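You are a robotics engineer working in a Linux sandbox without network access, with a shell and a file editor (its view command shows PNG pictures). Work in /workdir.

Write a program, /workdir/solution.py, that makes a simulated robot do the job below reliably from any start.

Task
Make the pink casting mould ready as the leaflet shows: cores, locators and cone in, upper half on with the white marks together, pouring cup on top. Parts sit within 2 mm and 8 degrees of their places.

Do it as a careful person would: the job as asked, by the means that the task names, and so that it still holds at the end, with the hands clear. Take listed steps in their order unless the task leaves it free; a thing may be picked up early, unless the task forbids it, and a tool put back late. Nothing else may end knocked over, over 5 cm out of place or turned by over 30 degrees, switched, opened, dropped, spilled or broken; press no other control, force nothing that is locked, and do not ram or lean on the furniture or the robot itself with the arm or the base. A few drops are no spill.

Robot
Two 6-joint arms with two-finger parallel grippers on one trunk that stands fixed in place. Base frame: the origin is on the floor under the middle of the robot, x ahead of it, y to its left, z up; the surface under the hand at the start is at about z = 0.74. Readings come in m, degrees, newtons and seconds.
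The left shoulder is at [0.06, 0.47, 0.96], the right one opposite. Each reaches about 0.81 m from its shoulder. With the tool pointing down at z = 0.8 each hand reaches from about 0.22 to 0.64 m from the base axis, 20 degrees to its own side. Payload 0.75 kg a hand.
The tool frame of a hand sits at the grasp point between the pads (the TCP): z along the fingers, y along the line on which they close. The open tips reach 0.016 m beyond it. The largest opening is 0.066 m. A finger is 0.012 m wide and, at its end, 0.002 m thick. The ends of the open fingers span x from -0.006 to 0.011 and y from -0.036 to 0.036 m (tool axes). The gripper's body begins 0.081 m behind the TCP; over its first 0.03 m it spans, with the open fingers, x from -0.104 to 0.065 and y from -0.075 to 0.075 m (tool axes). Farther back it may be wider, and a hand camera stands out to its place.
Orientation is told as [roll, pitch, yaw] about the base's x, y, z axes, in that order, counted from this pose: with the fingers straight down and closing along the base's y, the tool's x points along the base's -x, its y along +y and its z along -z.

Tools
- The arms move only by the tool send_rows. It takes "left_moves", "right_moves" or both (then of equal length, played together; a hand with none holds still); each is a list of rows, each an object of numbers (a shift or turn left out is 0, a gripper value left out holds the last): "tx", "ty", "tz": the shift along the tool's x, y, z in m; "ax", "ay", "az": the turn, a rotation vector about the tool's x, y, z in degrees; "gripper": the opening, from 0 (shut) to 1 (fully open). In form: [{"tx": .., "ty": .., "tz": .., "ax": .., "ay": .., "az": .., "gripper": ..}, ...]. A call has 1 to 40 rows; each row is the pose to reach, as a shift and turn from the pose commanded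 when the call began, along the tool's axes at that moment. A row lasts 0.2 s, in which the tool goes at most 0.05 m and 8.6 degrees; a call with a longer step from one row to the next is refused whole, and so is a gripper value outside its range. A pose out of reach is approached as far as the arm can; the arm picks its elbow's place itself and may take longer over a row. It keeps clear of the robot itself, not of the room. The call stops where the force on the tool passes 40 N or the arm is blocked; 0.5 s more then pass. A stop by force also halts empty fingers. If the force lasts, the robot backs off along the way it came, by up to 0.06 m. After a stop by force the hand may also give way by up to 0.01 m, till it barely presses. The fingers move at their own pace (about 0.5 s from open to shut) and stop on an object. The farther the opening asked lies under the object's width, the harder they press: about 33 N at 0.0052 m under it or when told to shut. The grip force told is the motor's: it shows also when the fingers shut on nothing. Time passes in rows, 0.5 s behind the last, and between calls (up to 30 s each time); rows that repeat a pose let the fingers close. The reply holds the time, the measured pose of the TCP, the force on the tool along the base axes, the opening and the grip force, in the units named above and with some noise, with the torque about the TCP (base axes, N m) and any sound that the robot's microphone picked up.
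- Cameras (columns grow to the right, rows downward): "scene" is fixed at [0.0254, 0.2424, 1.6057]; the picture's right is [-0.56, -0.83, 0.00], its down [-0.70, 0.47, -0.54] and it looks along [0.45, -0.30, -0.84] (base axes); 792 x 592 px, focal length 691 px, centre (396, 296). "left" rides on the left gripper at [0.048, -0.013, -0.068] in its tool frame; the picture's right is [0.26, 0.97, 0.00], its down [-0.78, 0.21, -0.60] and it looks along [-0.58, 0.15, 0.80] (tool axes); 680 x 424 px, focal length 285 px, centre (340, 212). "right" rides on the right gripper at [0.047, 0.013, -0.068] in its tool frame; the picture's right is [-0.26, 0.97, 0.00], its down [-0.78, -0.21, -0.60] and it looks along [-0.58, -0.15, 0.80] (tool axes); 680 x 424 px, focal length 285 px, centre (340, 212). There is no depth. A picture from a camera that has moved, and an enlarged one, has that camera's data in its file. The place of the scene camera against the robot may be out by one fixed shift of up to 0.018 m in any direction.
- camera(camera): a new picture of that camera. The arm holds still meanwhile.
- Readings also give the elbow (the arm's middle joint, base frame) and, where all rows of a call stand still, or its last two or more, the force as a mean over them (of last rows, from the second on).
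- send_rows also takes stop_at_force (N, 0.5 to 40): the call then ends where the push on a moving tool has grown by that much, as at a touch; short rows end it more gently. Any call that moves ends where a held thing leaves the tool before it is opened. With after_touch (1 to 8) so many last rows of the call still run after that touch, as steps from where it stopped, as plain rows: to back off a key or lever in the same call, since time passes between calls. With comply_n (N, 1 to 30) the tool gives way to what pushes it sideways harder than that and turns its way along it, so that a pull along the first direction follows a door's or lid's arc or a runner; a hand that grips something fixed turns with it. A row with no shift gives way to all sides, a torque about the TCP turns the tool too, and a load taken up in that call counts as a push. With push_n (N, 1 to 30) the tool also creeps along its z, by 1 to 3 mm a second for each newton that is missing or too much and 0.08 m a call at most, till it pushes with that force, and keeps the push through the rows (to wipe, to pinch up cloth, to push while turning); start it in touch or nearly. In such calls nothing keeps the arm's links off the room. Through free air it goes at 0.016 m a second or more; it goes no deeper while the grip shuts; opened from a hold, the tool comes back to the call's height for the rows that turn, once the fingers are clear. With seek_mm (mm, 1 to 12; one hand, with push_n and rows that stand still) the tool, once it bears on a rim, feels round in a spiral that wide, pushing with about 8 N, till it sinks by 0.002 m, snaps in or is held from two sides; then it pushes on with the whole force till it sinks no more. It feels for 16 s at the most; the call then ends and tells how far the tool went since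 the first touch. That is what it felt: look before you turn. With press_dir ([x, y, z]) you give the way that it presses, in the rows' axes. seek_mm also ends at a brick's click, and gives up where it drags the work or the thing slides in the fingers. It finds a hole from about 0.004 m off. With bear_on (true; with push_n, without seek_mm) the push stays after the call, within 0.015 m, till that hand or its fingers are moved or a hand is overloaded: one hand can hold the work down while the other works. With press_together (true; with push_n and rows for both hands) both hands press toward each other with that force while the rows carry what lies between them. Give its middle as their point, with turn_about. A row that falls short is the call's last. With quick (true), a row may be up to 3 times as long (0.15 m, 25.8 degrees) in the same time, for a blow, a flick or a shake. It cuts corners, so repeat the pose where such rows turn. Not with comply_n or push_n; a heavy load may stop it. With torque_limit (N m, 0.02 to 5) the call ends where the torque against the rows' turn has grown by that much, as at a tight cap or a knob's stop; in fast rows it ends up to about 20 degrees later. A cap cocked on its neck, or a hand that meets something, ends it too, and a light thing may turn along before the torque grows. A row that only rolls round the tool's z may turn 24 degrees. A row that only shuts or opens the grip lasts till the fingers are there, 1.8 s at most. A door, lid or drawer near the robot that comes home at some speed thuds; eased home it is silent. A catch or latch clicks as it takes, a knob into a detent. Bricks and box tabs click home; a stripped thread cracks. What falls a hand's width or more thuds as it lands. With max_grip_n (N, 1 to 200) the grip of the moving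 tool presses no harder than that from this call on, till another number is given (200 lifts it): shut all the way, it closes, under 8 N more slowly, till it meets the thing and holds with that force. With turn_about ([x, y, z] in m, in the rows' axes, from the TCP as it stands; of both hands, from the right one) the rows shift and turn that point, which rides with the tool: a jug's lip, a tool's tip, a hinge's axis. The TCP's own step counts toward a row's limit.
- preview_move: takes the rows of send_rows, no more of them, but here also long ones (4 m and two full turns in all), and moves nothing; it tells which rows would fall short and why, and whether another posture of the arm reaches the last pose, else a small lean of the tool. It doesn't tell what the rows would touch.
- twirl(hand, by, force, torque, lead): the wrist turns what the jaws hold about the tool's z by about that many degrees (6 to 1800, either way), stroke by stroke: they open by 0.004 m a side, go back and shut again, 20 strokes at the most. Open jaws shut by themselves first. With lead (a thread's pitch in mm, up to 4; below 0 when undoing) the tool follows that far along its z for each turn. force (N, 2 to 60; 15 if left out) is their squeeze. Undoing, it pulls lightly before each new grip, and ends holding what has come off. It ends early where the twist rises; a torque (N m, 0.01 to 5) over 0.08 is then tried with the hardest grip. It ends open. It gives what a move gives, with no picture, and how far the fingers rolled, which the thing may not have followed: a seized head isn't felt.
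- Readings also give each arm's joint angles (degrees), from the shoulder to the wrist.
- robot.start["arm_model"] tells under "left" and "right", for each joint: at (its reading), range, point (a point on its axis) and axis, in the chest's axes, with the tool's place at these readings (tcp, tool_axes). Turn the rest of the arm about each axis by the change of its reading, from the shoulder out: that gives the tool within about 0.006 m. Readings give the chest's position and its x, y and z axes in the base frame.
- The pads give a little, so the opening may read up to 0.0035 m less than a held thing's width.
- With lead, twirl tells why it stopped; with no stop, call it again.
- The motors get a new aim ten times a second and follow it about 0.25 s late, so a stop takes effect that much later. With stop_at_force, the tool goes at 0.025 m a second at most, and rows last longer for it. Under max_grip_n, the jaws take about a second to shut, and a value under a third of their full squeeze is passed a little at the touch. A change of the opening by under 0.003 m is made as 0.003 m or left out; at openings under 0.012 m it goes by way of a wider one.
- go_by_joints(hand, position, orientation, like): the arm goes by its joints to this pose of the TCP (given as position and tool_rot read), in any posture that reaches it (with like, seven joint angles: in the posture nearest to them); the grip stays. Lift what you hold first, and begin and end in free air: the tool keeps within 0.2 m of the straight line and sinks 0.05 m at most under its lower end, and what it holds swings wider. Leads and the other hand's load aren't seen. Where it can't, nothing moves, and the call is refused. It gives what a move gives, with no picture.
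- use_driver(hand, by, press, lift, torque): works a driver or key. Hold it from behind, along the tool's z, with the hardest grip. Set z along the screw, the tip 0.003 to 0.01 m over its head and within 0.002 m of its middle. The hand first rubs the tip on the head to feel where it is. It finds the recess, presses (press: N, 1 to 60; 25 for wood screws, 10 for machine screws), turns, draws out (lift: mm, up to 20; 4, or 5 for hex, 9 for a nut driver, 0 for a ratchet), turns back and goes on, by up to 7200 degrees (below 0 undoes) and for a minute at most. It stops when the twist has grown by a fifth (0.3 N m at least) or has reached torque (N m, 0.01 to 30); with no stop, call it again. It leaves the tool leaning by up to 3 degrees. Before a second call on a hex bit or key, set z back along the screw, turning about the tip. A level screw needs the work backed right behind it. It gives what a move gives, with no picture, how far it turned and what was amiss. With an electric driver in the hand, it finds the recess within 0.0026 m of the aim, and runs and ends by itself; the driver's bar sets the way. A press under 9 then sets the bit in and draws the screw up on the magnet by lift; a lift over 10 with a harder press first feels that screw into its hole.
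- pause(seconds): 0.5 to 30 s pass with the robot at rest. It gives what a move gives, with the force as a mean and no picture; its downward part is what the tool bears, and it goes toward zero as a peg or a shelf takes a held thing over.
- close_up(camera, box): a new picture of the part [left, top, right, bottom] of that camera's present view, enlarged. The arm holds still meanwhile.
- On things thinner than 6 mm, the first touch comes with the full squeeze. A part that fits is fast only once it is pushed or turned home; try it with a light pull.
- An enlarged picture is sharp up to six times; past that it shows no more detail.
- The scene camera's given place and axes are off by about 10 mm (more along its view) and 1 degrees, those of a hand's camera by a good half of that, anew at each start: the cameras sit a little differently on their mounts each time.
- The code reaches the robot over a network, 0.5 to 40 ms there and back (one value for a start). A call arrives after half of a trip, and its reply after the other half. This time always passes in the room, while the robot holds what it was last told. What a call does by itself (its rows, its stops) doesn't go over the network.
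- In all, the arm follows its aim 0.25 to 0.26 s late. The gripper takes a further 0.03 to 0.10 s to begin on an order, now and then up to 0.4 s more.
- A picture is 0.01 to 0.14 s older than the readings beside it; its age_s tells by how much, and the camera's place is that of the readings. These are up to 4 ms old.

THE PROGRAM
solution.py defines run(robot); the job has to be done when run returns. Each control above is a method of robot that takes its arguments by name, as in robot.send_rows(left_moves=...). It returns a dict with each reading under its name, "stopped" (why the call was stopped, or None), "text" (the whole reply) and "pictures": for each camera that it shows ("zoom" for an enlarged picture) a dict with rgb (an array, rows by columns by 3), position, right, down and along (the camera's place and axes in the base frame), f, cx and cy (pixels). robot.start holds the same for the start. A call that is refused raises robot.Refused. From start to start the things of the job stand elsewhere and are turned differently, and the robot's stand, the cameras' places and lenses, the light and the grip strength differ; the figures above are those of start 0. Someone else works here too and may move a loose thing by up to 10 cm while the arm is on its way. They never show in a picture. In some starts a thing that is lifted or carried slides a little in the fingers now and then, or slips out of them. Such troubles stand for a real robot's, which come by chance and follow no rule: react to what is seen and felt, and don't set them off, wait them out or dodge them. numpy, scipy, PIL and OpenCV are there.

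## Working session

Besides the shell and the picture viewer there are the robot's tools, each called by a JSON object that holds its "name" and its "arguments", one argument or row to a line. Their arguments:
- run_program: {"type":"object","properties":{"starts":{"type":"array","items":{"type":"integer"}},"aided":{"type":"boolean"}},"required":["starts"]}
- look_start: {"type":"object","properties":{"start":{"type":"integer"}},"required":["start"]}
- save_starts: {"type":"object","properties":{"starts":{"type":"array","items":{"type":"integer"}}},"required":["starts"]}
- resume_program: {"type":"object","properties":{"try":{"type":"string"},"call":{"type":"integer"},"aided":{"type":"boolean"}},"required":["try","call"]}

Start 0 reads:
clock: 0.0
left_position: [0.3613, 0.2094, 1.0342]
left_tool_rot: [0.3, 0.6, -0.1]
left_wrist_force: [0.0, -0.2, 0.3]
left_ft_torque: [0.01, -0.02, -0.03]
left_finger_gap: 0.066
left_gripper_force: 0.1
left_joint angles: [40.8, 8.1, 0.0, 84.7, 0.1, 87.9, 40.7]
left_elbow: [0.1372, 0.404, 1.2489]
right_position: [0.3375, -0.1059, 1.0098]
right_tool_rot: [-0.5, 0.4, 0.1]
right_wrist_force: [0.4, 0.5, 0.8]
right_ft_torque: [0.03, 0.02, 0.0]
right_finger_gap: 0.066
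right_gripper_force: 0.0
right_joint angles: [52.7, 20.4, 0.0, 71.7, 0.1, 88.6, 52.5]
right_elbow: [0.1571, -0.342, 1.2199]
chest position: [-0.0, -0.0001, 0.9603]
chest axes: [[1.0, -0.0002, 0.0], [0.0002, 1.0, 0.0], [0.0, 0.0, 1.0]]
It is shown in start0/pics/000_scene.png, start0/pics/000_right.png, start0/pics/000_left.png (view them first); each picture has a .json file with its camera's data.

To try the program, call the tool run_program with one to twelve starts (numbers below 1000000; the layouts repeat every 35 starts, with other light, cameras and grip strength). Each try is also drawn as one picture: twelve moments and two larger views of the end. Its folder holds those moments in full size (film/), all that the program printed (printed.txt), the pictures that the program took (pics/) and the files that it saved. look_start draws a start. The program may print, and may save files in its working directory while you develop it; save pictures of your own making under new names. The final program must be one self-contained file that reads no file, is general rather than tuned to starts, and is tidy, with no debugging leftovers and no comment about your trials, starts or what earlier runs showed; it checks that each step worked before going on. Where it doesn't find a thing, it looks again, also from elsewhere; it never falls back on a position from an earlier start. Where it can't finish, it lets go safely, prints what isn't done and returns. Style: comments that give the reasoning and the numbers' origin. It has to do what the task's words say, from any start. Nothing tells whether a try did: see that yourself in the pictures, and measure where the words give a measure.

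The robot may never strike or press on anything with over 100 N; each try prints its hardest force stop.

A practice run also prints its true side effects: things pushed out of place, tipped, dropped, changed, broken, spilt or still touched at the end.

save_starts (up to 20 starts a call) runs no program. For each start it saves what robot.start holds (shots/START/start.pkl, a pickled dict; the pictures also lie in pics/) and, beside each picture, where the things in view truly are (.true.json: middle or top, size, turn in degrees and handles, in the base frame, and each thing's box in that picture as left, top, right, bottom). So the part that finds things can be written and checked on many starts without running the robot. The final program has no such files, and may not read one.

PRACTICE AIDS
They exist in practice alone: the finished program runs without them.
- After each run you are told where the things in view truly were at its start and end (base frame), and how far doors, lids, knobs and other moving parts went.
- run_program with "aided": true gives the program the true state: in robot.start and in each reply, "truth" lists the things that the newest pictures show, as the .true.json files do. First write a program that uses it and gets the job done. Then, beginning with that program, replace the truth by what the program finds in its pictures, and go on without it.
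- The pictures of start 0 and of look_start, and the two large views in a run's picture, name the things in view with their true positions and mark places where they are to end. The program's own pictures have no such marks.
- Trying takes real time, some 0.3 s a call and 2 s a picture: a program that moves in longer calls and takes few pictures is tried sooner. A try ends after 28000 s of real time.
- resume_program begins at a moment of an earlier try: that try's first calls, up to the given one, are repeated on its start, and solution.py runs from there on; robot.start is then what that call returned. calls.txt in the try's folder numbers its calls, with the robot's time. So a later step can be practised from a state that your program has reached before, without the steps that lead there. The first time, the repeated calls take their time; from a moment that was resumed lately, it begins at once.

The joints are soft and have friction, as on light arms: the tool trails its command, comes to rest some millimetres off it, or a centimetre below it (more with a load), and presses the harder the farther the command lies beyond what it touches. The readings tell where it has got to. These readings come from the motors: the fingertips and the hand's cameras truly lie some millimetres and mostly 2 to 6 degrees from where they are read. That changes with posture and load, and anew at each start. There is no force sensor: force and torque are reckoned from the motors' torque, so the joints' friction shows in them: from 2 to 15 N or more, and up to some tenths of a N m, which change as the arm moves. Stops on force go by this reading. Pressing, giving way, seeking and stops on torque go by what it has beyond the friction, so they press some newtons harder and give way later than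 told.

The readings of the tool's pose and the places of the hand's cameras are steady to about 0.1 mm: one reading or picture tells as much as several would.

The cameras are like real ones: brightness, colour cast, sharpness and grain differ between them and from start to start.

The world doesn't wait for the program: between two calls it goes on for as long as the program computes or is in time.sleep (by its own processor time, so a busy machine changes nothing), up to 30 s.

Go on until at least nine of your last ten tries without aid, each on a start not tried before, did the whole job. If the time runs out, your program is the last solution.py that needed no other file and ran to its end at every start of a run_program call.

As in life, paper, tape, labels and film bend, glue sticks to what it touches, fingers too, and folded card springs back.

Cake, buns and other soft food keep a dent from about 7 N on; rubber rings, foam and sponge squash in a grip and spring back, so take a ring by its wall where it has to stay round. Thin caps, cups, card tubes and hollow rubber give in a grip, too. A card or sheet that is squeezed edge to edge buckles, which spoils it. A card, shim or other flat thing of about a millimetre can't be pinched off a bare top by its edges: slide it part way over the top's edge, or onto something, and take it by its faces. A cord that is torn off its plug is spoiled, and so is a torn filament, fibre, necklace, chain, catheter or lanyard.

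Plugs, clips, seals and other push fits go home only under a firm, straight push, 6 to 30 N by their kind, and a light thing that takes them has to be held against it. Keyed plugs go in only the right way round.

```bash
cd /workdir; ls -laR . | head -50; cat start0/pics/*.json; nproc; free -g; python3 -V; pip list 2>/dev/null
```

```text
.:
total 16
drwxr-xr-x  4 agent agent 4096 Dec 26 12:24 .
drwxr-xr-x 22 root  root  4096 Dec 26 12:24 ..
drwxr-xr-x  2 agent agent 4096 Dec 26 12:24 pics
drwxr-xr-x  3 agent agent 4096 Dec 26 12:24 start0

./pics:
total 8
drwxr-xr-x 2 agent agent 4096 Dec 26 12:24 .
drwxr-xr-x 4 agent agent 4096 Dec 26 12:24 ..

./start0:
total 12
drwxr-xr-x 3 agent agent 4096 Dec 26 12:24 .
drwxr-xr-x 4 agent agent 4096 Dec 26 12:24 ..
drwxr-xr-x 2 agent agent 4096 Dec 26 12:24 pics

./start0/pics:
total 1324
drwxr-xr-x 2 agent agent   4096 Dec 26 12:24 .
drwxr-xr-x 3 agent agent   4096 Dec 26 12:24 ..
-rw-r--r-- 1 agent agent    195 Jan  1  1970 000_left.json
-rw-r--r-- 1 agent agent 381994 Jan  1  1970 000_left.png
-rw-r--r-- 1 agent agent    201 Jan  1  1970 000_right.json
-rw-r--r-- 1 agent agent 328013 Jan  1  1970 000_right.png
-rw-r--r-- 1 agent agent    197 Jan  1  1970 000_scene.json
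-rw-r--r-- 1 agent agent 618049 Jan  1  1970 000_scene.png
{"position": [0.3152, 0.196, 1.1033], "right": [-0.2537, 0.9672, 0.0097], "down": [0.7824, 0.1992, 0.59], "along": [0.5688, 0.1572, -0.8073], "f": 284.8, "cx": 340.0, "cy": 212.0, "age_s": 0.021}{"position": [0.2908, -0.0937, 1.0773], "right": [0.2557, 0.9666, -0.0103], "down": [0.7808, -0.2003, 0.5919], "along": [0.5701, -0.1594, -0.8059], "f": 284.8, "cx": 340.0, "cy": 212.0, "age_s": 0.038}{"position": [0.0254, 0.2424, 1.6057], "right": [-0.555, -0.8318, 0.0], "down": [-0.699, 0.4664, -0.5421], "along": [0.4509, -0.3009, -0.8403], "f": 690.7, "cx": 396.0, "cy": 296.0, "age_s": 0.019}2
               total        used        free      shared  buff/cache   available
Mem:               3           0           3           0           0           3
Swap:              0           0           0
Python 3.13.15
```

View /workdir/start0/pics/000_scene.png

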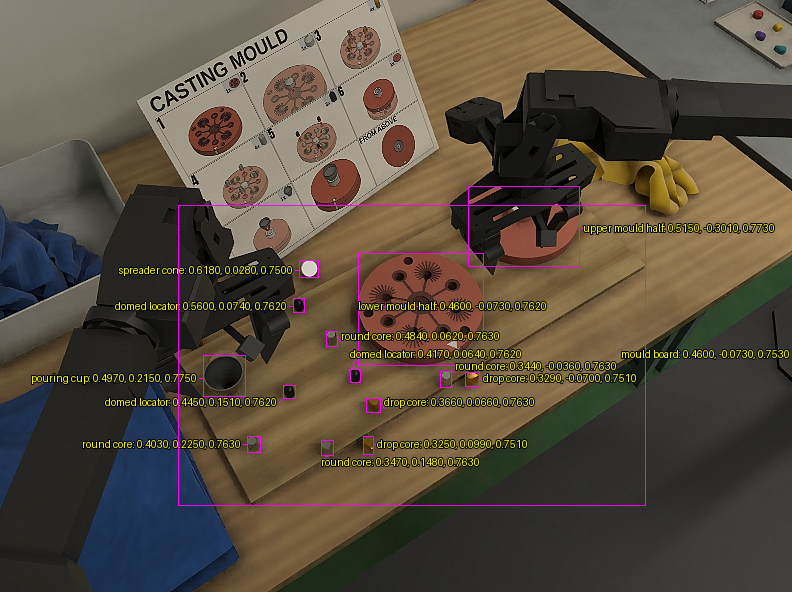

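View /workdir/start0/pics/000_right.png

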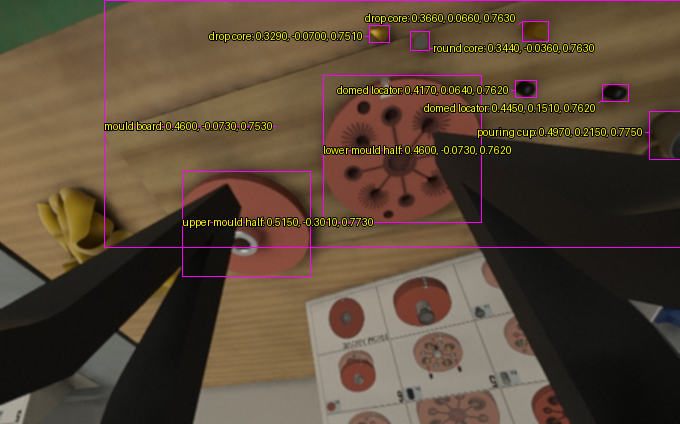

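View /workdir/start0/pics/000_left.png

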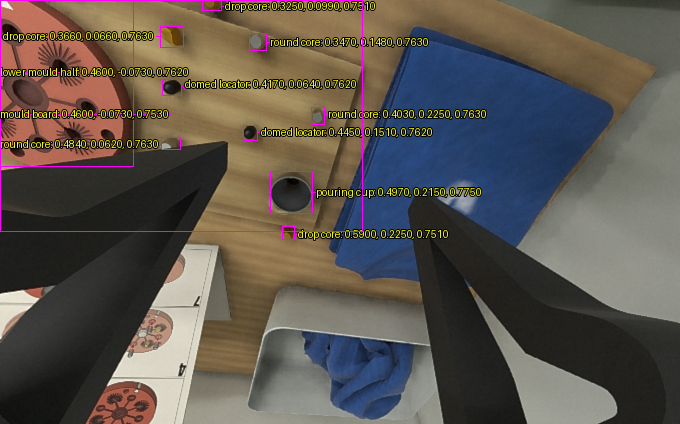

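{"name": "save_starts", "arguments": {
  "starts": [0,1,2,3,4,5,6,7,8,9,10,11,12,13,14,15,16,17,18,19]
}}

```text
shots/0: start.pkl, pics/000_scene.true.json, pics/000_right.true.json, pics/000_left.true.json
shots/1: start.pkl, pics/000_scene.true.json, pics/000_right.true.json, pics/000_left.true.json
shots/2: start.pkl, pics/000_scene.true.json, pics/000_right.true.json, pics/000_left.true.json
shots/3: start.pkl, pics/000_scene.true.json, pics/000_right.true.json, pics/000_left.true.json
shots/4: start.pkl, pics/000_scene.true.json, pics/000_right.true.json, pics/000_left.true.json
shots/5: start.pkl, pics/000_scene.true.json, pics/000_right.true.json, pics/000_left.true.json
shots/6: start.pkl, pics/000_scene.true.json, pics/000_right.true.json, pics/000_left.true.json
shots/7: start.pkl, pics/000_scene.true.json, pics/000_right.true.json, pics/000_left.true.json
shots/8: start.pkl, pics/000_scene.true.json, pics/000_right.true.json, pics/000_left.true.json
shots/9: start.pkl, pics/000_scene.true.json, pics/000_right.true.json, pics/000_left.true.json
shots/10: start.pkl, pics/000_scene.true.json, pics/000_right.true.json, pics/000_left.true.json
shots/11: start.pkl, pics/000_scene.true.json, pics/000_right.true.json, pics/000_left.true.json
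shots/12: start.pkl, pics/000_scene.true.json, pics/000_right.true.json, pics/000_left.true.json
shots/13: start.pkl, pics/000_scene.true.json, pics/000_right.true.json, pics/000_left.true.json
shots/14: start.pkl, pics/000_scene.true.json, pics/000_right.true.json, pics/000_left.true.json
shots/15: start.pkl, pics/000_scene.true.json, pics/000_right.true.json, pics/000_left.true.json
shots/16: start.pkl, pics/000_scene.true.json, pics/000_right.true.json, pics/000_left.true.json
shots/17: start.pkl, pics/000_scene.true.json, pics/000_right.true.json, pics/000_left.true.json
shots/18: start.pkl, pics/000_scene.true.json, pics/000_right.true.json, pics/000_left.true.json
shots/19: start.pkl, pics/000_scene.true.json, pics/000_right.true.json, pics/000_left.true.json
```

```bash
cd /workdir; ls -R shots | head -30; python3 -c "
import numpy, scipy, cv2, PIL
print(numpy.__version__, scipy.__version__, cv2.__version__, PIL.__version__)"; python3 -c "import matplotlib"; python3 -c "import torch"; python3 -c "import sklearn"; which gcc g++ cc
```

```text
shots:
0
1
10
11
12
13
14
15
16
17
18
19
2
3
4
5
6
7
8
9

shots/0:
pics
start.pkl

shots/0/pics:
000_left.json
000_left.png
000_left.true.json
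2.3.5 1.16.1 4.12.0 12.3.0Traceback (most recent call last):
  File "<string>", line 1, in <module>
    import matplotlib
ModuleNotFoundError: No module named 'matplotlib'
Traceback (most recent call last):
  File "<string>", line 1, in <module>
    import torch
ModuleNotFoundError: No module named 'torch'
Traceback (most recent call last):
  File "<string>", line 1, in <module>
    import sklearn
ModuleNotFoundError: No module named 'sklearn'
which: no gcc in (/usr/local/sbin:/usr/local/bin:/usr/sbin:/usr/bin:/sbin:/bin)
which: no g++ in (/usr/local/sbin:/usr/local/bin:/usr/sbin:/usr/bin:/sbin:/bin)
which: no cc in (/usr/local/sbin:/usr/local/bin:/usr/sbin:/usr/bin:/sbin:/bin)
```

```bash
cd /workdir; cat shots/0/pics/000_scene.true.json; echo; python3 -c "
import pickle, numpy as np
d=pickle.load(open('shots/0/start.pkl','rb'))
for k,v in d.items():
    if k=='pictures':
        for c,p in v.items(): print(c,{a:(b.shape if hasattr(b,'shape') and a=='rgb' else b) for a,b in p.items()})
    else: print(k,repr(v))
"
```

```text
{"time_s": 0.0, "things": [{"name": "lower mould half", "centre": [0.46, -0.073, 0.762], "size": [0.179, 0.179, 0.02], "yaw": -90.0, "tilt": 0, "foot_top_z": [0.752, 0.772], "box": [358, 253, 483, 365]}, {"name": "drop core", "centre": [0.366, 0.066, 0.763], "size": [0.013, 0.018, 0.022], "yaw": -53.0, "tilt": 0, "foot_top_z": [0.752, 0.774], "box": [366, 398, 380, 412]}, {"name": "drop core", "centre": [0.329, -0.07, 0.751], "size": [0.013, 0.018, 0.022], "yaw": 151.0, "tilt": 0, "foot_top_z": [0.74, 0.762], "box": [465, 372, 479, 386]}, {"name": "drop core", "centre": [0.59, 0.225, 0.751], "size": [0.013, 0.018, 0.022], "yaw": -28.0, "tilt": 0, "foot_top_z": [0.74, 0.762]}, {"name": "drop core", "centre": [0.325, 0.099, 0.751], "size": [0.013,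 0.018, 0.022], "yaw": 86.0, "tilt": 0, "foot_top_z": [0.74, 0.762], "box": [363, 436, 373, 454]}, {"name": "round core", "centre": [0.344, -0.036, 0.763], "size": [0.014, 0.014, 0.022], "yaw": -156.0, "tilt": 0, "foot_top_z": [0.752, 0.774], "box": [440, 371, 451, 387]}, {"name": "round core", "centre": [0.347, 0.148, 0.763], "size": [0.014, 0.014, 0.022], "yaw": 153.0, "tilt": 0, "foot_top_z": [0.752, 0.774], "box": [321, 440, 333, 455]}, {"name": "round core", "centre": [0.403, 0.225, 0.763], "size": [0.014, 0.014, 0.022], "yaw": 16.0, "tilt": 0, "foot_top_z": [0.752, 0.774], "box": [247, 436, 260, 452]}, {"name": "round core", "centre": [0.484, 0.062, 0.763], "size": [0.014, 0.014, 0.022], "yaw": -90.0, "tilt": 0, "foot_top_z": [0.752, 0.774], "box": [326, 331, 337, 346]}, {"name": "domed locator", "centre": [0.445, 0.151, 0.762], "size": [0.014, 0.014, 0.02], "yaw": -55.0, "tilt": 0, "foot_top_z": [0.752, 0.772], "box": [283, 385, 295, 398]}, {"name": "domed locator", "centre": [0.417, 0.064, 0.762], "size": [0.014, 0.014, 0.02], "yaw": 44.0, "tilt": 0, "foot_top_z": [0.752, 0.772], "box": [350, 369, 360, 382]}, {"name": "domed locator", "centre": [0.56, 0.074, 0.762], "size": [0.014, 0.014, 0.02], "yaw": -57.0, "tilt": 0, "foot_top_z": [0.752, 0.772], "box": [293, 298, 304, 312]}, {"name": "spreader cone", "centre": [0.618, 0.028, 0.75], "size": [0.026, 0.026, 0.024], "yaw": 142.0, "tilt": 137, "foot_top_z": [0.729, 0.771], "box": [299, 260, 318, 277]}, {"name": "upper mould half", "centre": [0.515, -0.301, 0.773], "size": [0.179, 0.179, 0.042], "yaw": 16.0, "tilt": 0, "foot_top_z": [0.752, 0.794], "box": [468, 186, 579, 266]}, {"name": "pouring cup", "centre": [0.497, 0.215, 0.775], "size": [0.052, 0.052, 0.046], "yaw": -152.0, "tilt": 0, "foot_top_z": [0.752, 0.798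], "box": [203, 355, 245, 396]}, {"name": "mould board", "centre": [0.46, -0.073, 0.753], "size": [0.67, 0.24, 0.026], "yaw": -90.0, "tilt": 0, "foot_top_z": [0.74, 0.766], "box": [178, 205, 645, 505]}]}
stopped None
text 'clock: 0.0\nleft_position: [0.3613, 0.2094, 1.0342]\nleft_tool_rot: [0.3, 0.6, -0.1]\nleft_wrist_force: [0.0, -0.2, 0.3]\nleft_ft_torque: [0.01, -0.02, -0.03]\nleft_finger_gap: 0.066\nleft_gripper_force: 0.1\nleft_joint angles: [40.8, 8.1, 0.0, 84.7, 0.1, 87.9, 40.7]\nleft_elbow: [0.1372, 0.404, 1.2489]\nright_position: [0.3375, -0.1059, 1.0098]\nright_tool_rot: [-0.5, 0.4, 0.1]\nright_wrist_force: [0.4, 0.5, 0.8]\nright_ft_torque: [0.03, 0.02, 0.0]\nright_finger_gap: 0.066\nright_gripper_force: 0.0\nright_joint angles: [52.7, 20.4, 0.0, 71.7, 0.1, 88.6, 52.5]\nright_elbow: [0.1571, -0.342, 1.2199]\nchest position: [-0.0, -0.0001, 0.9603]\nchest axes: [[1.0, -0.0002, 0.0], [0.0002, 1.0, 0.0], [0.0, 0.0, 1.0]]'
clock 0.0
left_position [0.3613, 0.2094, 1.0342]
left_tool_rot [0.3, 0.6, -0.1]
left_wrist_force [0.0, -0.2, 0.3]
left_ft_torque [0.01, -0.02, -0.03]
left_finger_gap 0.066
left_gripper_force 0.1
left_joint angles [40.8, 8.1, 0.0, 84.7, 0.1, 87.9, 40.7]
left_elbow [0.1372, 0.404, 1.2489]
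right_position [0.3375, -0.1059, 1.0098]
right_tool_rot [-0.5, 0.4, 0.1]
right_wrist_force [0.4, 0.5, 0.8]
right_ft_torque [0.03, 0.02, 0.0]
right_finger_gap 0.066
right_gripper_force 0.0
right_joint angles [52.7, 20.4, 0.0, 71.7, 0.1, 88.6, 52.5]
right_elbow [0.1571, -0.342, 1.2199]
chest position [-0.0, -0.0001, 0.9603]
chest axes [[1.0, -0.0002, 0.0], [0.0002, 1.0, 0.0], [0.0, 0.0, 1.0]]
scene {'position': array([0.0254, 0.2424, 1.6057]), 'right': array([-0.555 , -0.8318,  0.    ]), 'down': array([-0.699 ,  0.4664, -0.5421]), 'along': array([ 0.4509, -0.3009, -0.8403]), 'f': 690.7, 'cx': 396.0, 'cy': 296.0, 'age_s': 0.019, 'rgb': (592, 792, 3)}
right {'position': array([ 0.2908, -0.0937,  1.0773]), 'right': array([ 0.2557,  0.9666, -0.0103]), 'down': array([ 0.7808, -0.2003,  0.5919]), 'along': array([ 0.5701, -0.1594, -0.8059]), 'f': 284.8, 'cx': 340.0, 'cy': 212.0, 'age_s': 0.038, 'rgb': (424, 680, 3)}
left {'position': array([0.3152, 0.196 , 1.1033]), 'right': array([-0.2537,  0.9672,  0.0097]), 'down': array([0.7824, 0.1992, 0.59  ]), 'along': array([ 0.5688,  0.1572, -0.8073]), 'f': 284.8, 'cx': 340.0, 'cy': 212.0, 'age_s': 0.021, 'rgb': (424, 680, 3)}
arm_model {'left': {'at': [40.76, 8.11, 0.0, 84.67, 0.13, 87.91, 40.66], 'range': [[-175.0, 175.0], [-104.0, 70.0], [0.0, 0.0], [2.0, 178.0], [-175.0, 175.0], [-105.0, 126.0], [-175.0, 175.0]], 'point': [[0.06, 0.47, -0.048], [0.06, 0.47, 0.0], [0.06, 0.47, 0.0], [0.1367, 0.4039, 0.2886], [0.288, 0.2734, 0.2789], [0.3637, 0.2082, 0.274], [0.3626, 0.2089, 0.1693]], 'axis': [[0.0, 0.0, -1.0], [0.6529, 0.7574, 0.0], [0.0, 0.0, 0.0], [0.6529, 0.7574, 0.0], [-0.7565, 0.6522, 0.0485], [0.6529, 0.7575, -0.0023], [0.0106, -0.0061, 0.9999]], 'slides': [False, False, False, False, False, False, False], 'tcp': [0.3616, 0.2094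, 0.0743], 'tool_axes': [[-1.0, 0.0009, 0.0098], [0.001, 1.0, 0.0061], [-0.0098, 0.0061, -0.9999]]}, 'right': {'at': [52.66, 20.41, 0.0, 71.7, 0.05, 88.62, 52.53], 'range': [[-175.0, 175.0], [-104.0, 70.0], [0.0, 0.0], [2.0, 178.0], [-175.0, 175.0], [-105.0, 126.0], [-175.0, 175.0]], 'point': [[0.06, -0.47, -0.0481], [0.06, -0.47, 0.0], [0.06, -0.47, 0.0], [0.1573, -0.3425, 0.2604], [0.2785, -0.1836, 0.253], [0.3392, -0.1041, 0.2494], [0.3383, -0.1051, 0.1446]], 'axis': [[0.0, 0.0, 1.0], [-0.795, 0.6066, 0.0], [0.0, 0.0, 0.0], [-0.795, 0.6066, 0.0], [0.6062, 0.7945, -0.0368], [-0.795, 0.6066, 0.0009], [-0.0085, -0.0096, -0.9999]], 'slides': [False, False, False, False, False, False, False], 'tcp': [0.3375, -0.106, 0.0496], 'tool_axes': [[-1.0, -0.0014, 0.0077], [-0.0015, 1.0, -0.0096], [-0.0077, -0.0096, -0.9999]]}}
```

View /workdir/shots/0/pics/000_scene.png

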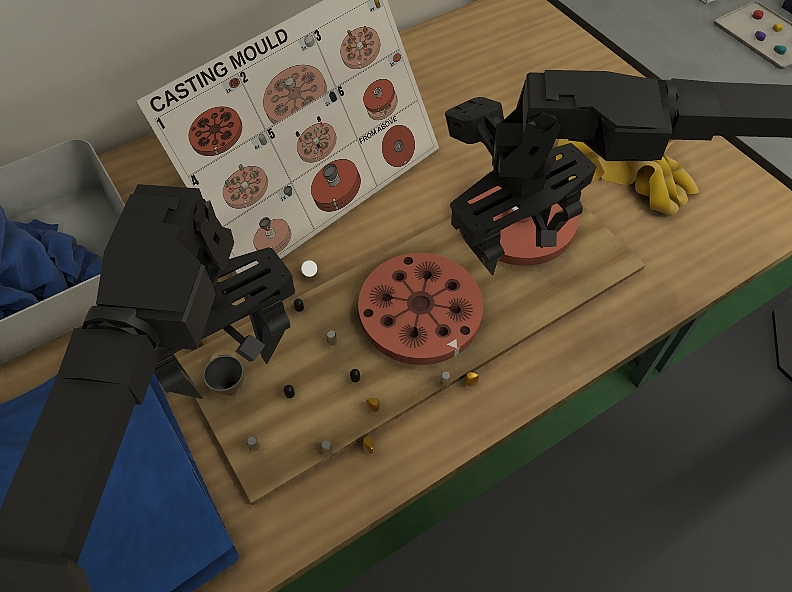

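{"name": "save_starts", "arguments": {
  "starts": [20,21,22,23,24,25,26,27,28,29,30,31,32,33,34]
}}

```text
shots/20: start.pkl, pics/000_scene.true.json, pics/000_right.true.json, pics/000_left.true.json
shots/21: start.pkl, pics/000_scene.true.json, pics/000_right.true.json, pics/000_left.true.json
shots/22: start.pkl, pics/000_scene.true.json, pics/000_right.true.json, pics/000_left.true.json
shots/23: start.pkl, pics/000_scene.true.json, pics/000_right.true.json, pics/000_left.true.json
shots/24: start.pkl, pics/000_scene.true.json, pics/000_right.true.json, pics/000_left.true.json
shots/25: start.pkl, pics/000_scene.true.json, pics/000_right.true.json, pics/000_left.true.json
shots/26: start.pkl, pics/000_scene.true.json, pics/000_right.true.json, pics/000_left.true.json
shots/27: start.pkl, pics/000_scene.true.json, pics/000_right.true.json, pics/000_left.true.json
shots/28: start.pkl, pics/000_scene.true.json, pics/000_right.true.json, pics/000_left.true.json
shots/29: start.pkl, pics/000_scene.true.json, pics/000_right.true.json, pics/000_left.true.json
shots/30: start.pkl, pics/000_scene.true.json, pics/000_right.true.json, pics/000_left.true.json
shots/31: start.pkl, pics/000_scene.true.json, pics/000_right.true.json, pics/000_left.true.json
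shots/32: start.pkl, pics/000_scene.true.json, pics/000_right.true.json, pics/000_left.true.json
shots/33: start.pkl, pics/000_scene.true.json, pics/000_right.true.json, pics/000_left.true.json
shots/34: start.pkl, pics/000_scene.true.json, pics/000_right.true.json, pics/000_left.true.json
```

```bash
cd /workdir; mkdir -p v; cat > montage.py <<'E'
import sys, cv2, numpy as np
def montage(files, out, cols=3, scale=1.0, labels=None):
    ims=[cv2.imread(f) if isinstance(f,str) else f for f in files]
    ims=[cv2.resize(i,None,fx=scale,fy=scale,interpolation=cv2.INTER_AREA if scale<1 else cv2.INTER_CUBIC) for i in ims]
    h=max(i.shape[0] for i in ims); w=max(i.shape[1] for i in ims)
    rows=(len(ims)+cols-1)//cols
    M=np.zeros((rows*h,cols*w,3),np.uint8)
    for k,i in enumerate(ims):
        r,c=divmod(k,cols); M[r*h:r*h+i.shape[0],c*w:c*w+i.shape[1]]=i
        lab=labels[k] if labels else (files[k].split('/')[-1] if isinstance(files[k],str) else str(k))
        cv2.putText(M,str(lab),(c*w+3,r*h+14),0,0.5,(0,255,255),1)
    cv2.imwrite(out,M)
if __name__=='__main__':
    montage(sys.argv[4:],sys.argv[1],int(sys.argv[2]),float(sys.argv[3]))
E
python3 -c "
from montage import *
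montage([f'shots/{i}/pics/000_scene.png' for i in range(1,10)],'v/m1.png',3,0.8,list(range(1,10)))
"
python3 - <<'E'
import json,glob
for s in range(20):
    T={}
    for c in ['scene','left','right']:
        for t in json.load(open(f'/workdir/shots/{s}/pics/000_{c}.true.json'))['things']:
            T[(t['name'],tuple(t['centre']))]=t
    from collections import Counter
    print(s,dict(Counter(k[0] for k in T)))
    for k,t in T.items():
        if t['name'] in('lower mould half','upper mould half','spreader cone','mould board','pouring cup') or t['tilt']!=0: print('    ',t['name'],t['centre'],t['size'],t['yaw'],t['tilt'],t['foot_top_z'])
E
```

```text
0 {'lower mould half': 1, 'drop core': 4, 'round core': 4, 'domed locator': 3, 'spreader cone': 1, 'upper mould half': 1, 'pouring cup': 1, 'mould board': 1}
     lower mould half [0.46, -0.073, 0.762] [0.179, 0.179, 0.02] -90.0 0 [0.752, 0.772]
     spreader cone [0.618, 0.028, 0.75] [0.026, 0.026, 0.024] 142.0 137 [0.729, 0.771]
     upper mould half [0.515, -0.301, 0.773] [0.179, 0.179, 0.042] 16.0 0 [0.752, 0.794]
     pouring cup [0.497, 0.215, 0.775] [0.052, 0.052, 0.046] -152.0 0 [0.752, 0.798]
     mould board [0.46, -0.073, 0.753] [0.67, 0.24, 0.026] -90.0 0 [0.74, 0.766]
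1 {'lower mould half': 1, 'drop core': 4, 'round core': 4, 'domed locator': 3, 'spreader cone': 1, 'upper mould half': 1, 'pouring cup': 1, 'folded work t-shirt': 1}
     lower mould half [0.46, -0.073, 0.762] [0.179, 0.179, 0.02] -90.0 0 [0.752, 0.772]
     drop core [0.598, -0.143, 0.745] [0.013, 0.018, 0.022] -82.0 90 [0.735, 0.755]
     domed locator [0.319, -0.081, 0.747] [0.014, 0.014, 0.02] 91.0 90 [0.737, 0.757]
     spreader cone [0.563, 0.071, 0.764] [0.026, 0.026, 0.024] 140.0 0 [0.752, 0.776]
     upper mould half [0.46, -0.298, 0.773] [0.179, 0.179, 0.042] -55.0 0 [0.752, 0.794]
     pouring cup [0.53, 0.207, 0.775] [0.052, 0.052, 0.046] -90.0 0 [0.752, 0.798]
2 {'lower mould half': 1, 'drop core': 4, 'round core': 4, 'domed locator': 3, 'spreader cone': 1, 'upper mould half': 1, 'pouring cup': 1, 'mould board': 1}
     lower mould half [0.41, -0.073, 0.762] [0.179, 0.179, 0.02] -90.0 0 [0.752, 0.772]
     drop core [0.267, -0.084, 0.749] [0.013, 0.018, 0.022] -89.0 90 [0.738, 0.759]
     drop core [0.265, 0.035, 0.749] [0.013, 0.018, 0.022] -92.0 90 [0.738, 0.759]
     spreader cone [0.545, 0.062, 0.757] [0.026, 0.026, 0.024] -93.0 35 [0.738, 0.775]
     upper mould half [0.41, -0.298, 0.773] [0.179, 0.179, 0.042] -55.0 0 [0.752, 0.794]
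     pouring cup [0.453, 0.19, 0.775] [0.052, 0.052, 0.046] 114.0 0 [0.752, 0.798]
     mould board [0.41, -0.073, 0.753] [0.67, 0.24, 0.026] -90.0 0 [0.74, 0.766]
3 {'lower mould half': 1, 'drop core': 4, 'round core': 4, 'domed locator': 3, 'spreader cone': 1, 'upper mould half': 1, 'pouring cup': 1, 'mould board': 1}
     lower mould half [0.41, 0.027, 0.762] [0.179, 0.179, 0.02] -90.0 0 [0.752, 0.772]
     spreader cone [0.543, -0.005, 0.752] [0.026, 0.026, 0.024] 173.0 0 [0.74, 0.764]
     upper mould half [0.378, -0.193, 0.773] [0.179, 0.179, 0.042] 9.0 0 [0.752, 0.794]
     pouring cup [0.304, 0.316, 0.775] [0.052, 0.052, 0.046] -111.0 0 [0.752, 0.798]
     mould board [0.41, 0.027, 0.753] [0.67, 0.24, 0.026] -90.0 0 [0.74, 0.766]
4 {'lower mould half': 1, 'drop core': 4, 'round core': 4, 'domed locator': 3, 'spreader cone': 1, 'upper mould half': 1, 'pouring cup': 1, 'mould board': 1}
     lower mould half [0.41, 0.027, 0.762] [0.179, 0.179, 0.02] -90.0 0 [0.752, 0.772]
     drop core [0.547, 0.203, 0.749] [0.013, 0.018, 0.022] 94.0 90 [0.738, 0.759]
     spreader cone [0.486, 0.209, 0.764] [0.026, 0.026, 0.024] -90.0 0 [0.752, 0.776]
     upper mould half [0.393, -0.214, 0.773] [0.179, 0.179, 0.042] -6.0 0 [0.752, 0.794]
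     pouring cup [0.513, 0.313, 0.775] [0.052, 0.052, 0.046] -15.0 0 [0.752, 0.798]
     mould board [0.41, 0.027, 0.753] [0.67, 0.24, 0.026] -90.0 0 [0.74, 0.766]
5 {'lower mould half': 1, 'drop core': 4, 'round core': 4, 'domed locator': 3, 'spreader cone': 1, 'upper mould half': 1, 'pouring cup': 1, 'mould board': 1}
     lower mould half [0.41, -0.023, 0.762] [0.179, 0.179, 0.02] -90.0 0 [0.752, 0.772]
     domed locator [0.556, -0.069, 0.747] [0.014, 0.014, 0.02] 89.0 90 [0.74, 0.754]
     spreader cone [0.564, -0.009, 0.75] [0.026, 0.026, 0.024] 144.0 137 [0.729, 0.771]
     upper mould half [0.333, -0.259, 0.773] [0.179, 0.179, 0.042] 80.0 0 [0.752, 0.794]
     pouring cup [0.441, 0.208, 0.775] [0.052, 0.052, 0.046] -120.0 0 [0.752, 0.798]
     mould board [0.41, -0.023, 0.753] [0.67, 0.24, 0.026] -90.0 0 [0.74, 0.766]
6 {'lower mould half': 1, 'drop core': 4, 'round core': 4, 'domed locator': 3, 'spreader cone': 1, 'upper mould half': 1, 'pouring cup': 1, 'mould board': 1}
     lower mould half [0.41, -0.023, 0.762] [0.179, 0.179, 0.02] -90.0 0 [0.752, 0.772]
     drop core [0.559, -0.023, 0.745] [0.013, 0.018, 0.022] -79.0 90 [0.735, 0.755]
     domed locator [0.244, -0.023, 0.747] [0.014, 0.014, 0.02] 92.0 90 [0.737, 0.756]
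     spreader cone [0.275, 0.149, 0.757] [0.026, 0.026, 0.024] -125.0 33 [0.736, 0.777]
     upper mould half [0.478, -0.232, 0.773] [0.179, 0.179, 0.042] -88.0 0 [0.752, 0.794]
     pouring cup [0.462, 0.22, 0.775] [0.052, 0.052, 0.046] 93.0 0 [0.752, 0.798]
     mould board [0.41, -0.023, 0.753] [0.67, 0.24, 0.026] -90.0 0 [0.74, 0.766]
7 {'lower mould half': 1, 'drop core': 4, 'round core': 3, 'domed locator': 3, 'spreader cone': 1, 'upper mould half': 1, 'pouring cup': 1, 'mould board': 1, 'folded work t-shirt': 1}
     lower mould half [0.46, -0.073, 0.762] [0.179, 0.179, 0.02] -90.0 0 [0.752, 0.772]
     drop core [0.59, 0.254, 0.748] [0.013, 0.018, 0.022] 166.0 90 [0.737, 0.759]
     round core [0.316, 0.154, 0.747] [0.014, 0.014, 0.022] 90.0 90 [0.739, 0.755]
     spreader cone [0.323, -0.006, 0.752] [0.026, 0.026, 0.024] -157.0 0 [0.74, 0.764]
     upper mould half [0.44, -0.302, 0.773] [0.179, 0.179, 0.042] -76.0 0 [0.752, 0.794]
     pouring cup [0.53, 0.207, 0.775] [0.052, 0.052, 0.046] -90.0 0 [0.752, 0.798]
     mould board [0.46, -0.073, 0.753] [0.67, 0.24, 0.026] -90.0 0 [0.74, 0.766]
8 {'lower mould half': 1, 'drop core': 4, 'round core': 4, 'domed locator': 3, 'spreader cone': 1, 'upper mould half': 1, 'pouring cup': 1, 'mould board': 1}
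     lower mould half [0.41, -0.073, 0.762] [0.179, 0.179, 0.02] -90.0 0 [0.752, 0.772]
     spreader cone [0.43, 0.1, 0.764] [0.026, 0.026, 0.024] 158.0 0 [0.752, 0.776]
     upper mould half [0.41, -0.298, 0.773] [0.179, 0.179, 0.042] -55.0 0 [0.752, 0.794]
     pouring cup [0.448, 0.208, 0.775] [0.052, 0.052, 0.046] -65.0 0 [0.752, 0.798]
     mould board [0.41, -0.073, 0.753] [0.67, 0.24, 0.026] -90.0 0 [0.74, 0.766]
9 {'lower mould half': 1, 'drop core': 4, 'round core': 4, 'domed locator': 3, 'spreader cone': 1, 'upper mould half': 1, 'pouring cup': 1, 'mould board': 1}
     lower mould half [0.46, -0.073, 0.762] [0.179, 0.179, 0.02] -90.0 0 [0.752, 0.772]
     drop core [0.609, 0.111, 0.745] [0.013, 0.018, 0.022] -91.0 90 [0.735, 0.755]
     drop core [0.32, -0.051, 0.745] [0.013, 0.018, 0.022] 92.0 90 [0.735, 0.755]
     spreader cone [0.325, -0.121, 0.757] [0.026, 0.026, 0.024] -169.0 33 [0.738, 0.775]
     upper mould half [0.504, -0.298, 0.773] [0.179, 0.179, 0.042] 21.0 0 [0.752, 0.794]
     pouring cup [0.374, 0.181, 0.775] [0.052, 0.052, 0.046] -9.0 0 [0.752, 0.798]
     mould board [0.46, -0.073, 0.753] [0.67, 0.24, 0.026] -90.0 0 [0.74, 0.766]
10 {'lower mould half': 1, 'drop core': 4, 'round core': 4, 'domed locator': 3, 'spreader cone': 1, 'upper mould half': 1, 'pouring cup': 1, 'mould board': 1}
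     lower mould half [0.41, -0.023, 0.762] [0.179, 0.179, 0.02] -90.0 0 [0.752, 0.772]
     spreader cone [0.562, 0.1, 0.75] [0.026, 0.026, 0.024] 53.0 137 [0.729, 0.771]
     upper mould half [0.436, -0.255, 0.773] [0.179, 0.179, 0.042] 79.0 0 [0.752, 0.794]
     pouring cup [0.526, 0.228, 0.775] [0.052, 0.052, 0.046] -112.0 0 [0.752, 0.798]
     mould board [0.41, -0.023, 0.753] [0.67, 0.24, 0.026] -90.0 0 [0.74, 0.766]
11 {'lower mould half': 1, 'drop core': 4, 'round core': 4, 'domed locator': 3, 'spreader cone': 1, 'upper mould half': 1, 'pouring cup': 1, 'mould board': 1}
     lower mould half [0.46, -0.073, 0.762] [0.179, 0.179, 0.02] -90.0 0 [0.752, 0.772]
     round core [0.323, -0.08, 0.747] [0.014, 0.014, 0.022] -92.0 90 [0.739, 0.755]
     round core [0.605, 0.178, 0.747] [0.014, 0.014, 0.022] -92.0 90 [0.739, 0.755]
     spreader cone [0.536, 0.109, 0.764] [0.026, 0.026, 0.024] -90.0 0 [0.752, 0.776]
     upper mould half [0.534, -0.314, 0.773] [0.179, 0.179, 0.042] 90.0 0 [0.752, 0.794]
     pouring cup [0.45, 0.123, 0.775] [0.052, 0.052, 0.046] -18.0 0 [0.752, 0.798]
     mould board [0.46, -0.073, 0.753] [0.67, 0.24, 0.026] -90.0 0 [0.74, 0.766]
12 {'lower mould half': 1, 'drop core': 4, 'round core': 4, 'domed locator': 3, 'spreader cone': 1, 'upper mould half': 1, 'pouring cup': 1, 'mould board': 1}
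     lower mould half [0.451, -0.03, 0.762] [0.179, 0.179, 0.02] -90.0 0 [0.752, 0.772]
     spreader cone [0.528, 0.151, 0.764] [0.026, 0.026, 0.024] -90.0 0 [0.752, 0.776]
     upper mould half [0.449, -0.255, 0.773] [0.179, 0.179, 0.042] -55.0 0 [0.752, 0.794]
     pouring cup [0.57, 0.236, 0.775] [0.052, 0.052, 0.046] -2.0 0 [0.752, 0.798]
     mould board [0.451, -0.03, 0.753] [0.67, 0.24, 0.026] -90.0 0 [0.74, 0.766]
13 {'lower mould half': 1, 'drop core': 3, 'round core': 4, 'domed locator': 3, 'spreader cone': 1, 'upper mould half': 1, 'pouring cup': 1, 'mould board': 1, 'folded work t-shirt': 1}
     lower mould half [0.381, -0.063, 0.762] [0.179, 0.179, 0.02] 5.0 0 [0.752, 0.772]
     spreader cone [0.544, -0.102, 0.757] [0.026, 0.026, 0.024] -82.0 36 [0.738, 0.775]
     upper mould half [0.41, -0.298, 0.773] [0.179, 0.179, 0.042] -55.0 0 [0.752, 0.794]
     pouring cup [0.519, 0.175, 0.775] [0.052, 0.052, 0.046] 115.0 0 [0.752, 0.798]
     mould board [0.41, -0.073, 0.753] [0.67, 0.24, 0.026] -90.0 0 [0.74, 0.766]
14 {'lower mould half': 1, 'drop core': 4, 'round core': 4, 'domed locator': 3, 'spreader cone': 1, 'upper mould half': 1, 'pouring cup': 1, 'folded work t-shirt': 1}
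     lower mould half [0.46, -0.073, 0.762] [0.179, 0.179, 0.02] -90.0 0 [0.752, 0.772]
     spreader cone [0.325, -0.003, 0.757] [0.026, 0.026, 0.024] 5.0 33 [0.739, 0.774]
     upper mould half [0.427, -0.296, 0.773] [0.179, 0.179, 0.042] -79.0 0 [0.752, 0.794]
     pouring cup [0.572, 0.143, 0.775] [0.052, 0.052, 0.046] 113.0 0 [0.752, 0.798]
15 {'lower mould half': 1, 'drop core': 4, 'round core': 4, 'domed locator': 3, 'spreader cone': 1, 'upper mould half': 1, 'pouring cup': 1, 'mould board': 1}
     lower mould half [0.41, -0.023, 0.762] [0.179, 0.179, 0.02] -90.0 0 [0.752, 0.772]
     drop core [0.274, 0.093, 0.745] [0.013, 0.018, 0.022] 98.0 90 [0.735, 0.755]
     spreader cone [0.562, -0.007, 0.75] [0.026, 0.026, 0.024] -33.0 137 [0.729, 0.771]
     upper mould half [0.32, -0.258, 0.773] [0.179, 0.179, 0.042] 95.0 0 [0.752, 0.794]
     pouring cup [0.48, 0.257, 0.775] [0.052, 0.052, 0.046] -90.0 0 [0.752, 0.798]
     mould board [0.41, -0.023, 0.753] [0.67, 0.24, 0.026] -90.0 0 [0.74, 0.766]
16 {'lower mould half': 1, 'drop core': 4, 'round core': 4, 'domed locator': 3, 'spreader cone': 1, 'upper mould half': 1, 'pouring cup': 1, 'mould board': 1}
     lower mould half [0.51, -0.073, 0.762] [0.179, 0.179, 0.02] -90.0 0 [0.752, 0.772]
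     domed locator [0.364, 0.202, 0.747] [0.014, 0.014, 0.02] -90.0 90 [0.739, 0.755]
     spreader cone [0.618, 0.103, 0.764] [0.026, 0.026, 0.024] -79.0 0 [0.752, 0.776]
     upper mould half [0.511, -0.326, 0.773] [0.179, 0.179, 0.042] 90.0 0 [0.752, 0.794]
     pouring cup [0.654, 0.152, 0.76] [0.052, 0.052, 0.046] 174.0 67 [0.721, 0.798]
     mould board [0.51, -0.073, 0.753] [0.67, 0.24, 0.026] -90.0 0 [0.74, 0.766]
17 {'lower mould half': 1, 'drop core': 4, 'round core': 4, 'domed locator': 3, 'spreader cone': 1, 'upper mould half': 1, 'pouring cup': 1, 'mould board': 1}
     lower mould half [0.46, -0.073, 0.762] [0.179, 0.179, 0.02] -90.0 0 [0.752, 0.772]
     round core [0.607, 0.158, 0.747] [0.014, 0.014, 0.022] -91.0 90 [0.739, 0.755]
     spreader cone [0.595, 0.103, 0.757] [0.026, 0.026, 0.024] 83.0 34 [0.738, 0.775]
     upper mould half [0.466, -0.273, 0.773] [0.179, 0.179, 0.042] -180.0 0 [0.752, 0.794]
     pouring cup [0.53, 0.207, 0.775] [0.052, 0.052, 0.046] -90.0 0 [0.752, 0.798]
     mould board [0.46, -0.073, 0.753] [0.67, 0.24, 0.026] -90.0 0 [0.74, 0.766]
18 {'lower mould half': 1, 'drop core': 4, 'round core': 4, 'domed locator': 3, 'spreader cone': 1, 'upper mould half': 1, 'pouring cup': 1, 'mould board': 1}
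     lower mould half [0.395, -0.056, 0.762] [0.179, 0.179, 0.02] -1.0 0 [0.752, 0.772]
     spreader cone [0.527, -0.135, 0.764] [0.026, 0.026, 0.024] -28.0 0 [0.752, 0.776]
     upper mould half [0.425, -0.286, 0.773] [0.179, 0.179, 0.042] -179.0 0 [0.752, 0.794]
     pouring cup [0.52, 0.202, 0.775] [0.052, 0.052, 0.046] 90.0 0 [0.752, 0.798]
     mould board [0.41, -0.073, 0.753] [0.67, 0.24, 0.026] -90.0 0 [0.74, 0.766]
19 {'lower mould half': 1, 'drop core': 4, 'round core': 4, 'domed locator': 3, 'spreader cone': 1, 'upper mould half': 1, 'pouring cup': 1, 'mould board': 1}
     lower mould half [0.46, -0.073, 0.762] [0.179, 0.179, 0.02] -90.0 0 [0.752, 0.772]
     drop core [0.607, -0.099, 0.749] [0.013, 0.018, 0.022] 110.0 90 [0.738, 0.759]
     drop core [0.606, 0.235, 0.749] [0.013, 0.018, 0.022] 77.0 90 [0.738, 0.759]
     drop core [0.606, -0.04, 0.749] [0.013, 0.018, 0.022] -89.0 90 [0.74, 0.758]
     spreader cone [0.575, 0.078, 0.764] [0.026, 0.026, 0.024] 128.0 0 [0.752, 0.776]
     upper mould half [0.514, -0.287, 0.773] [0.179, 0.179, 0.042] -100.0 0 [0.752, 0.794]
     pouring cup [0.53, 0.207, 0.775] [0.052, 0.052, 0.046] -90.0 0 [0.752, 0.798]
     mould board [0.46, -0.073, 0.753] [0.67, 0.24, 0.026] -90.0 0 [0.74, 0.766]
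```

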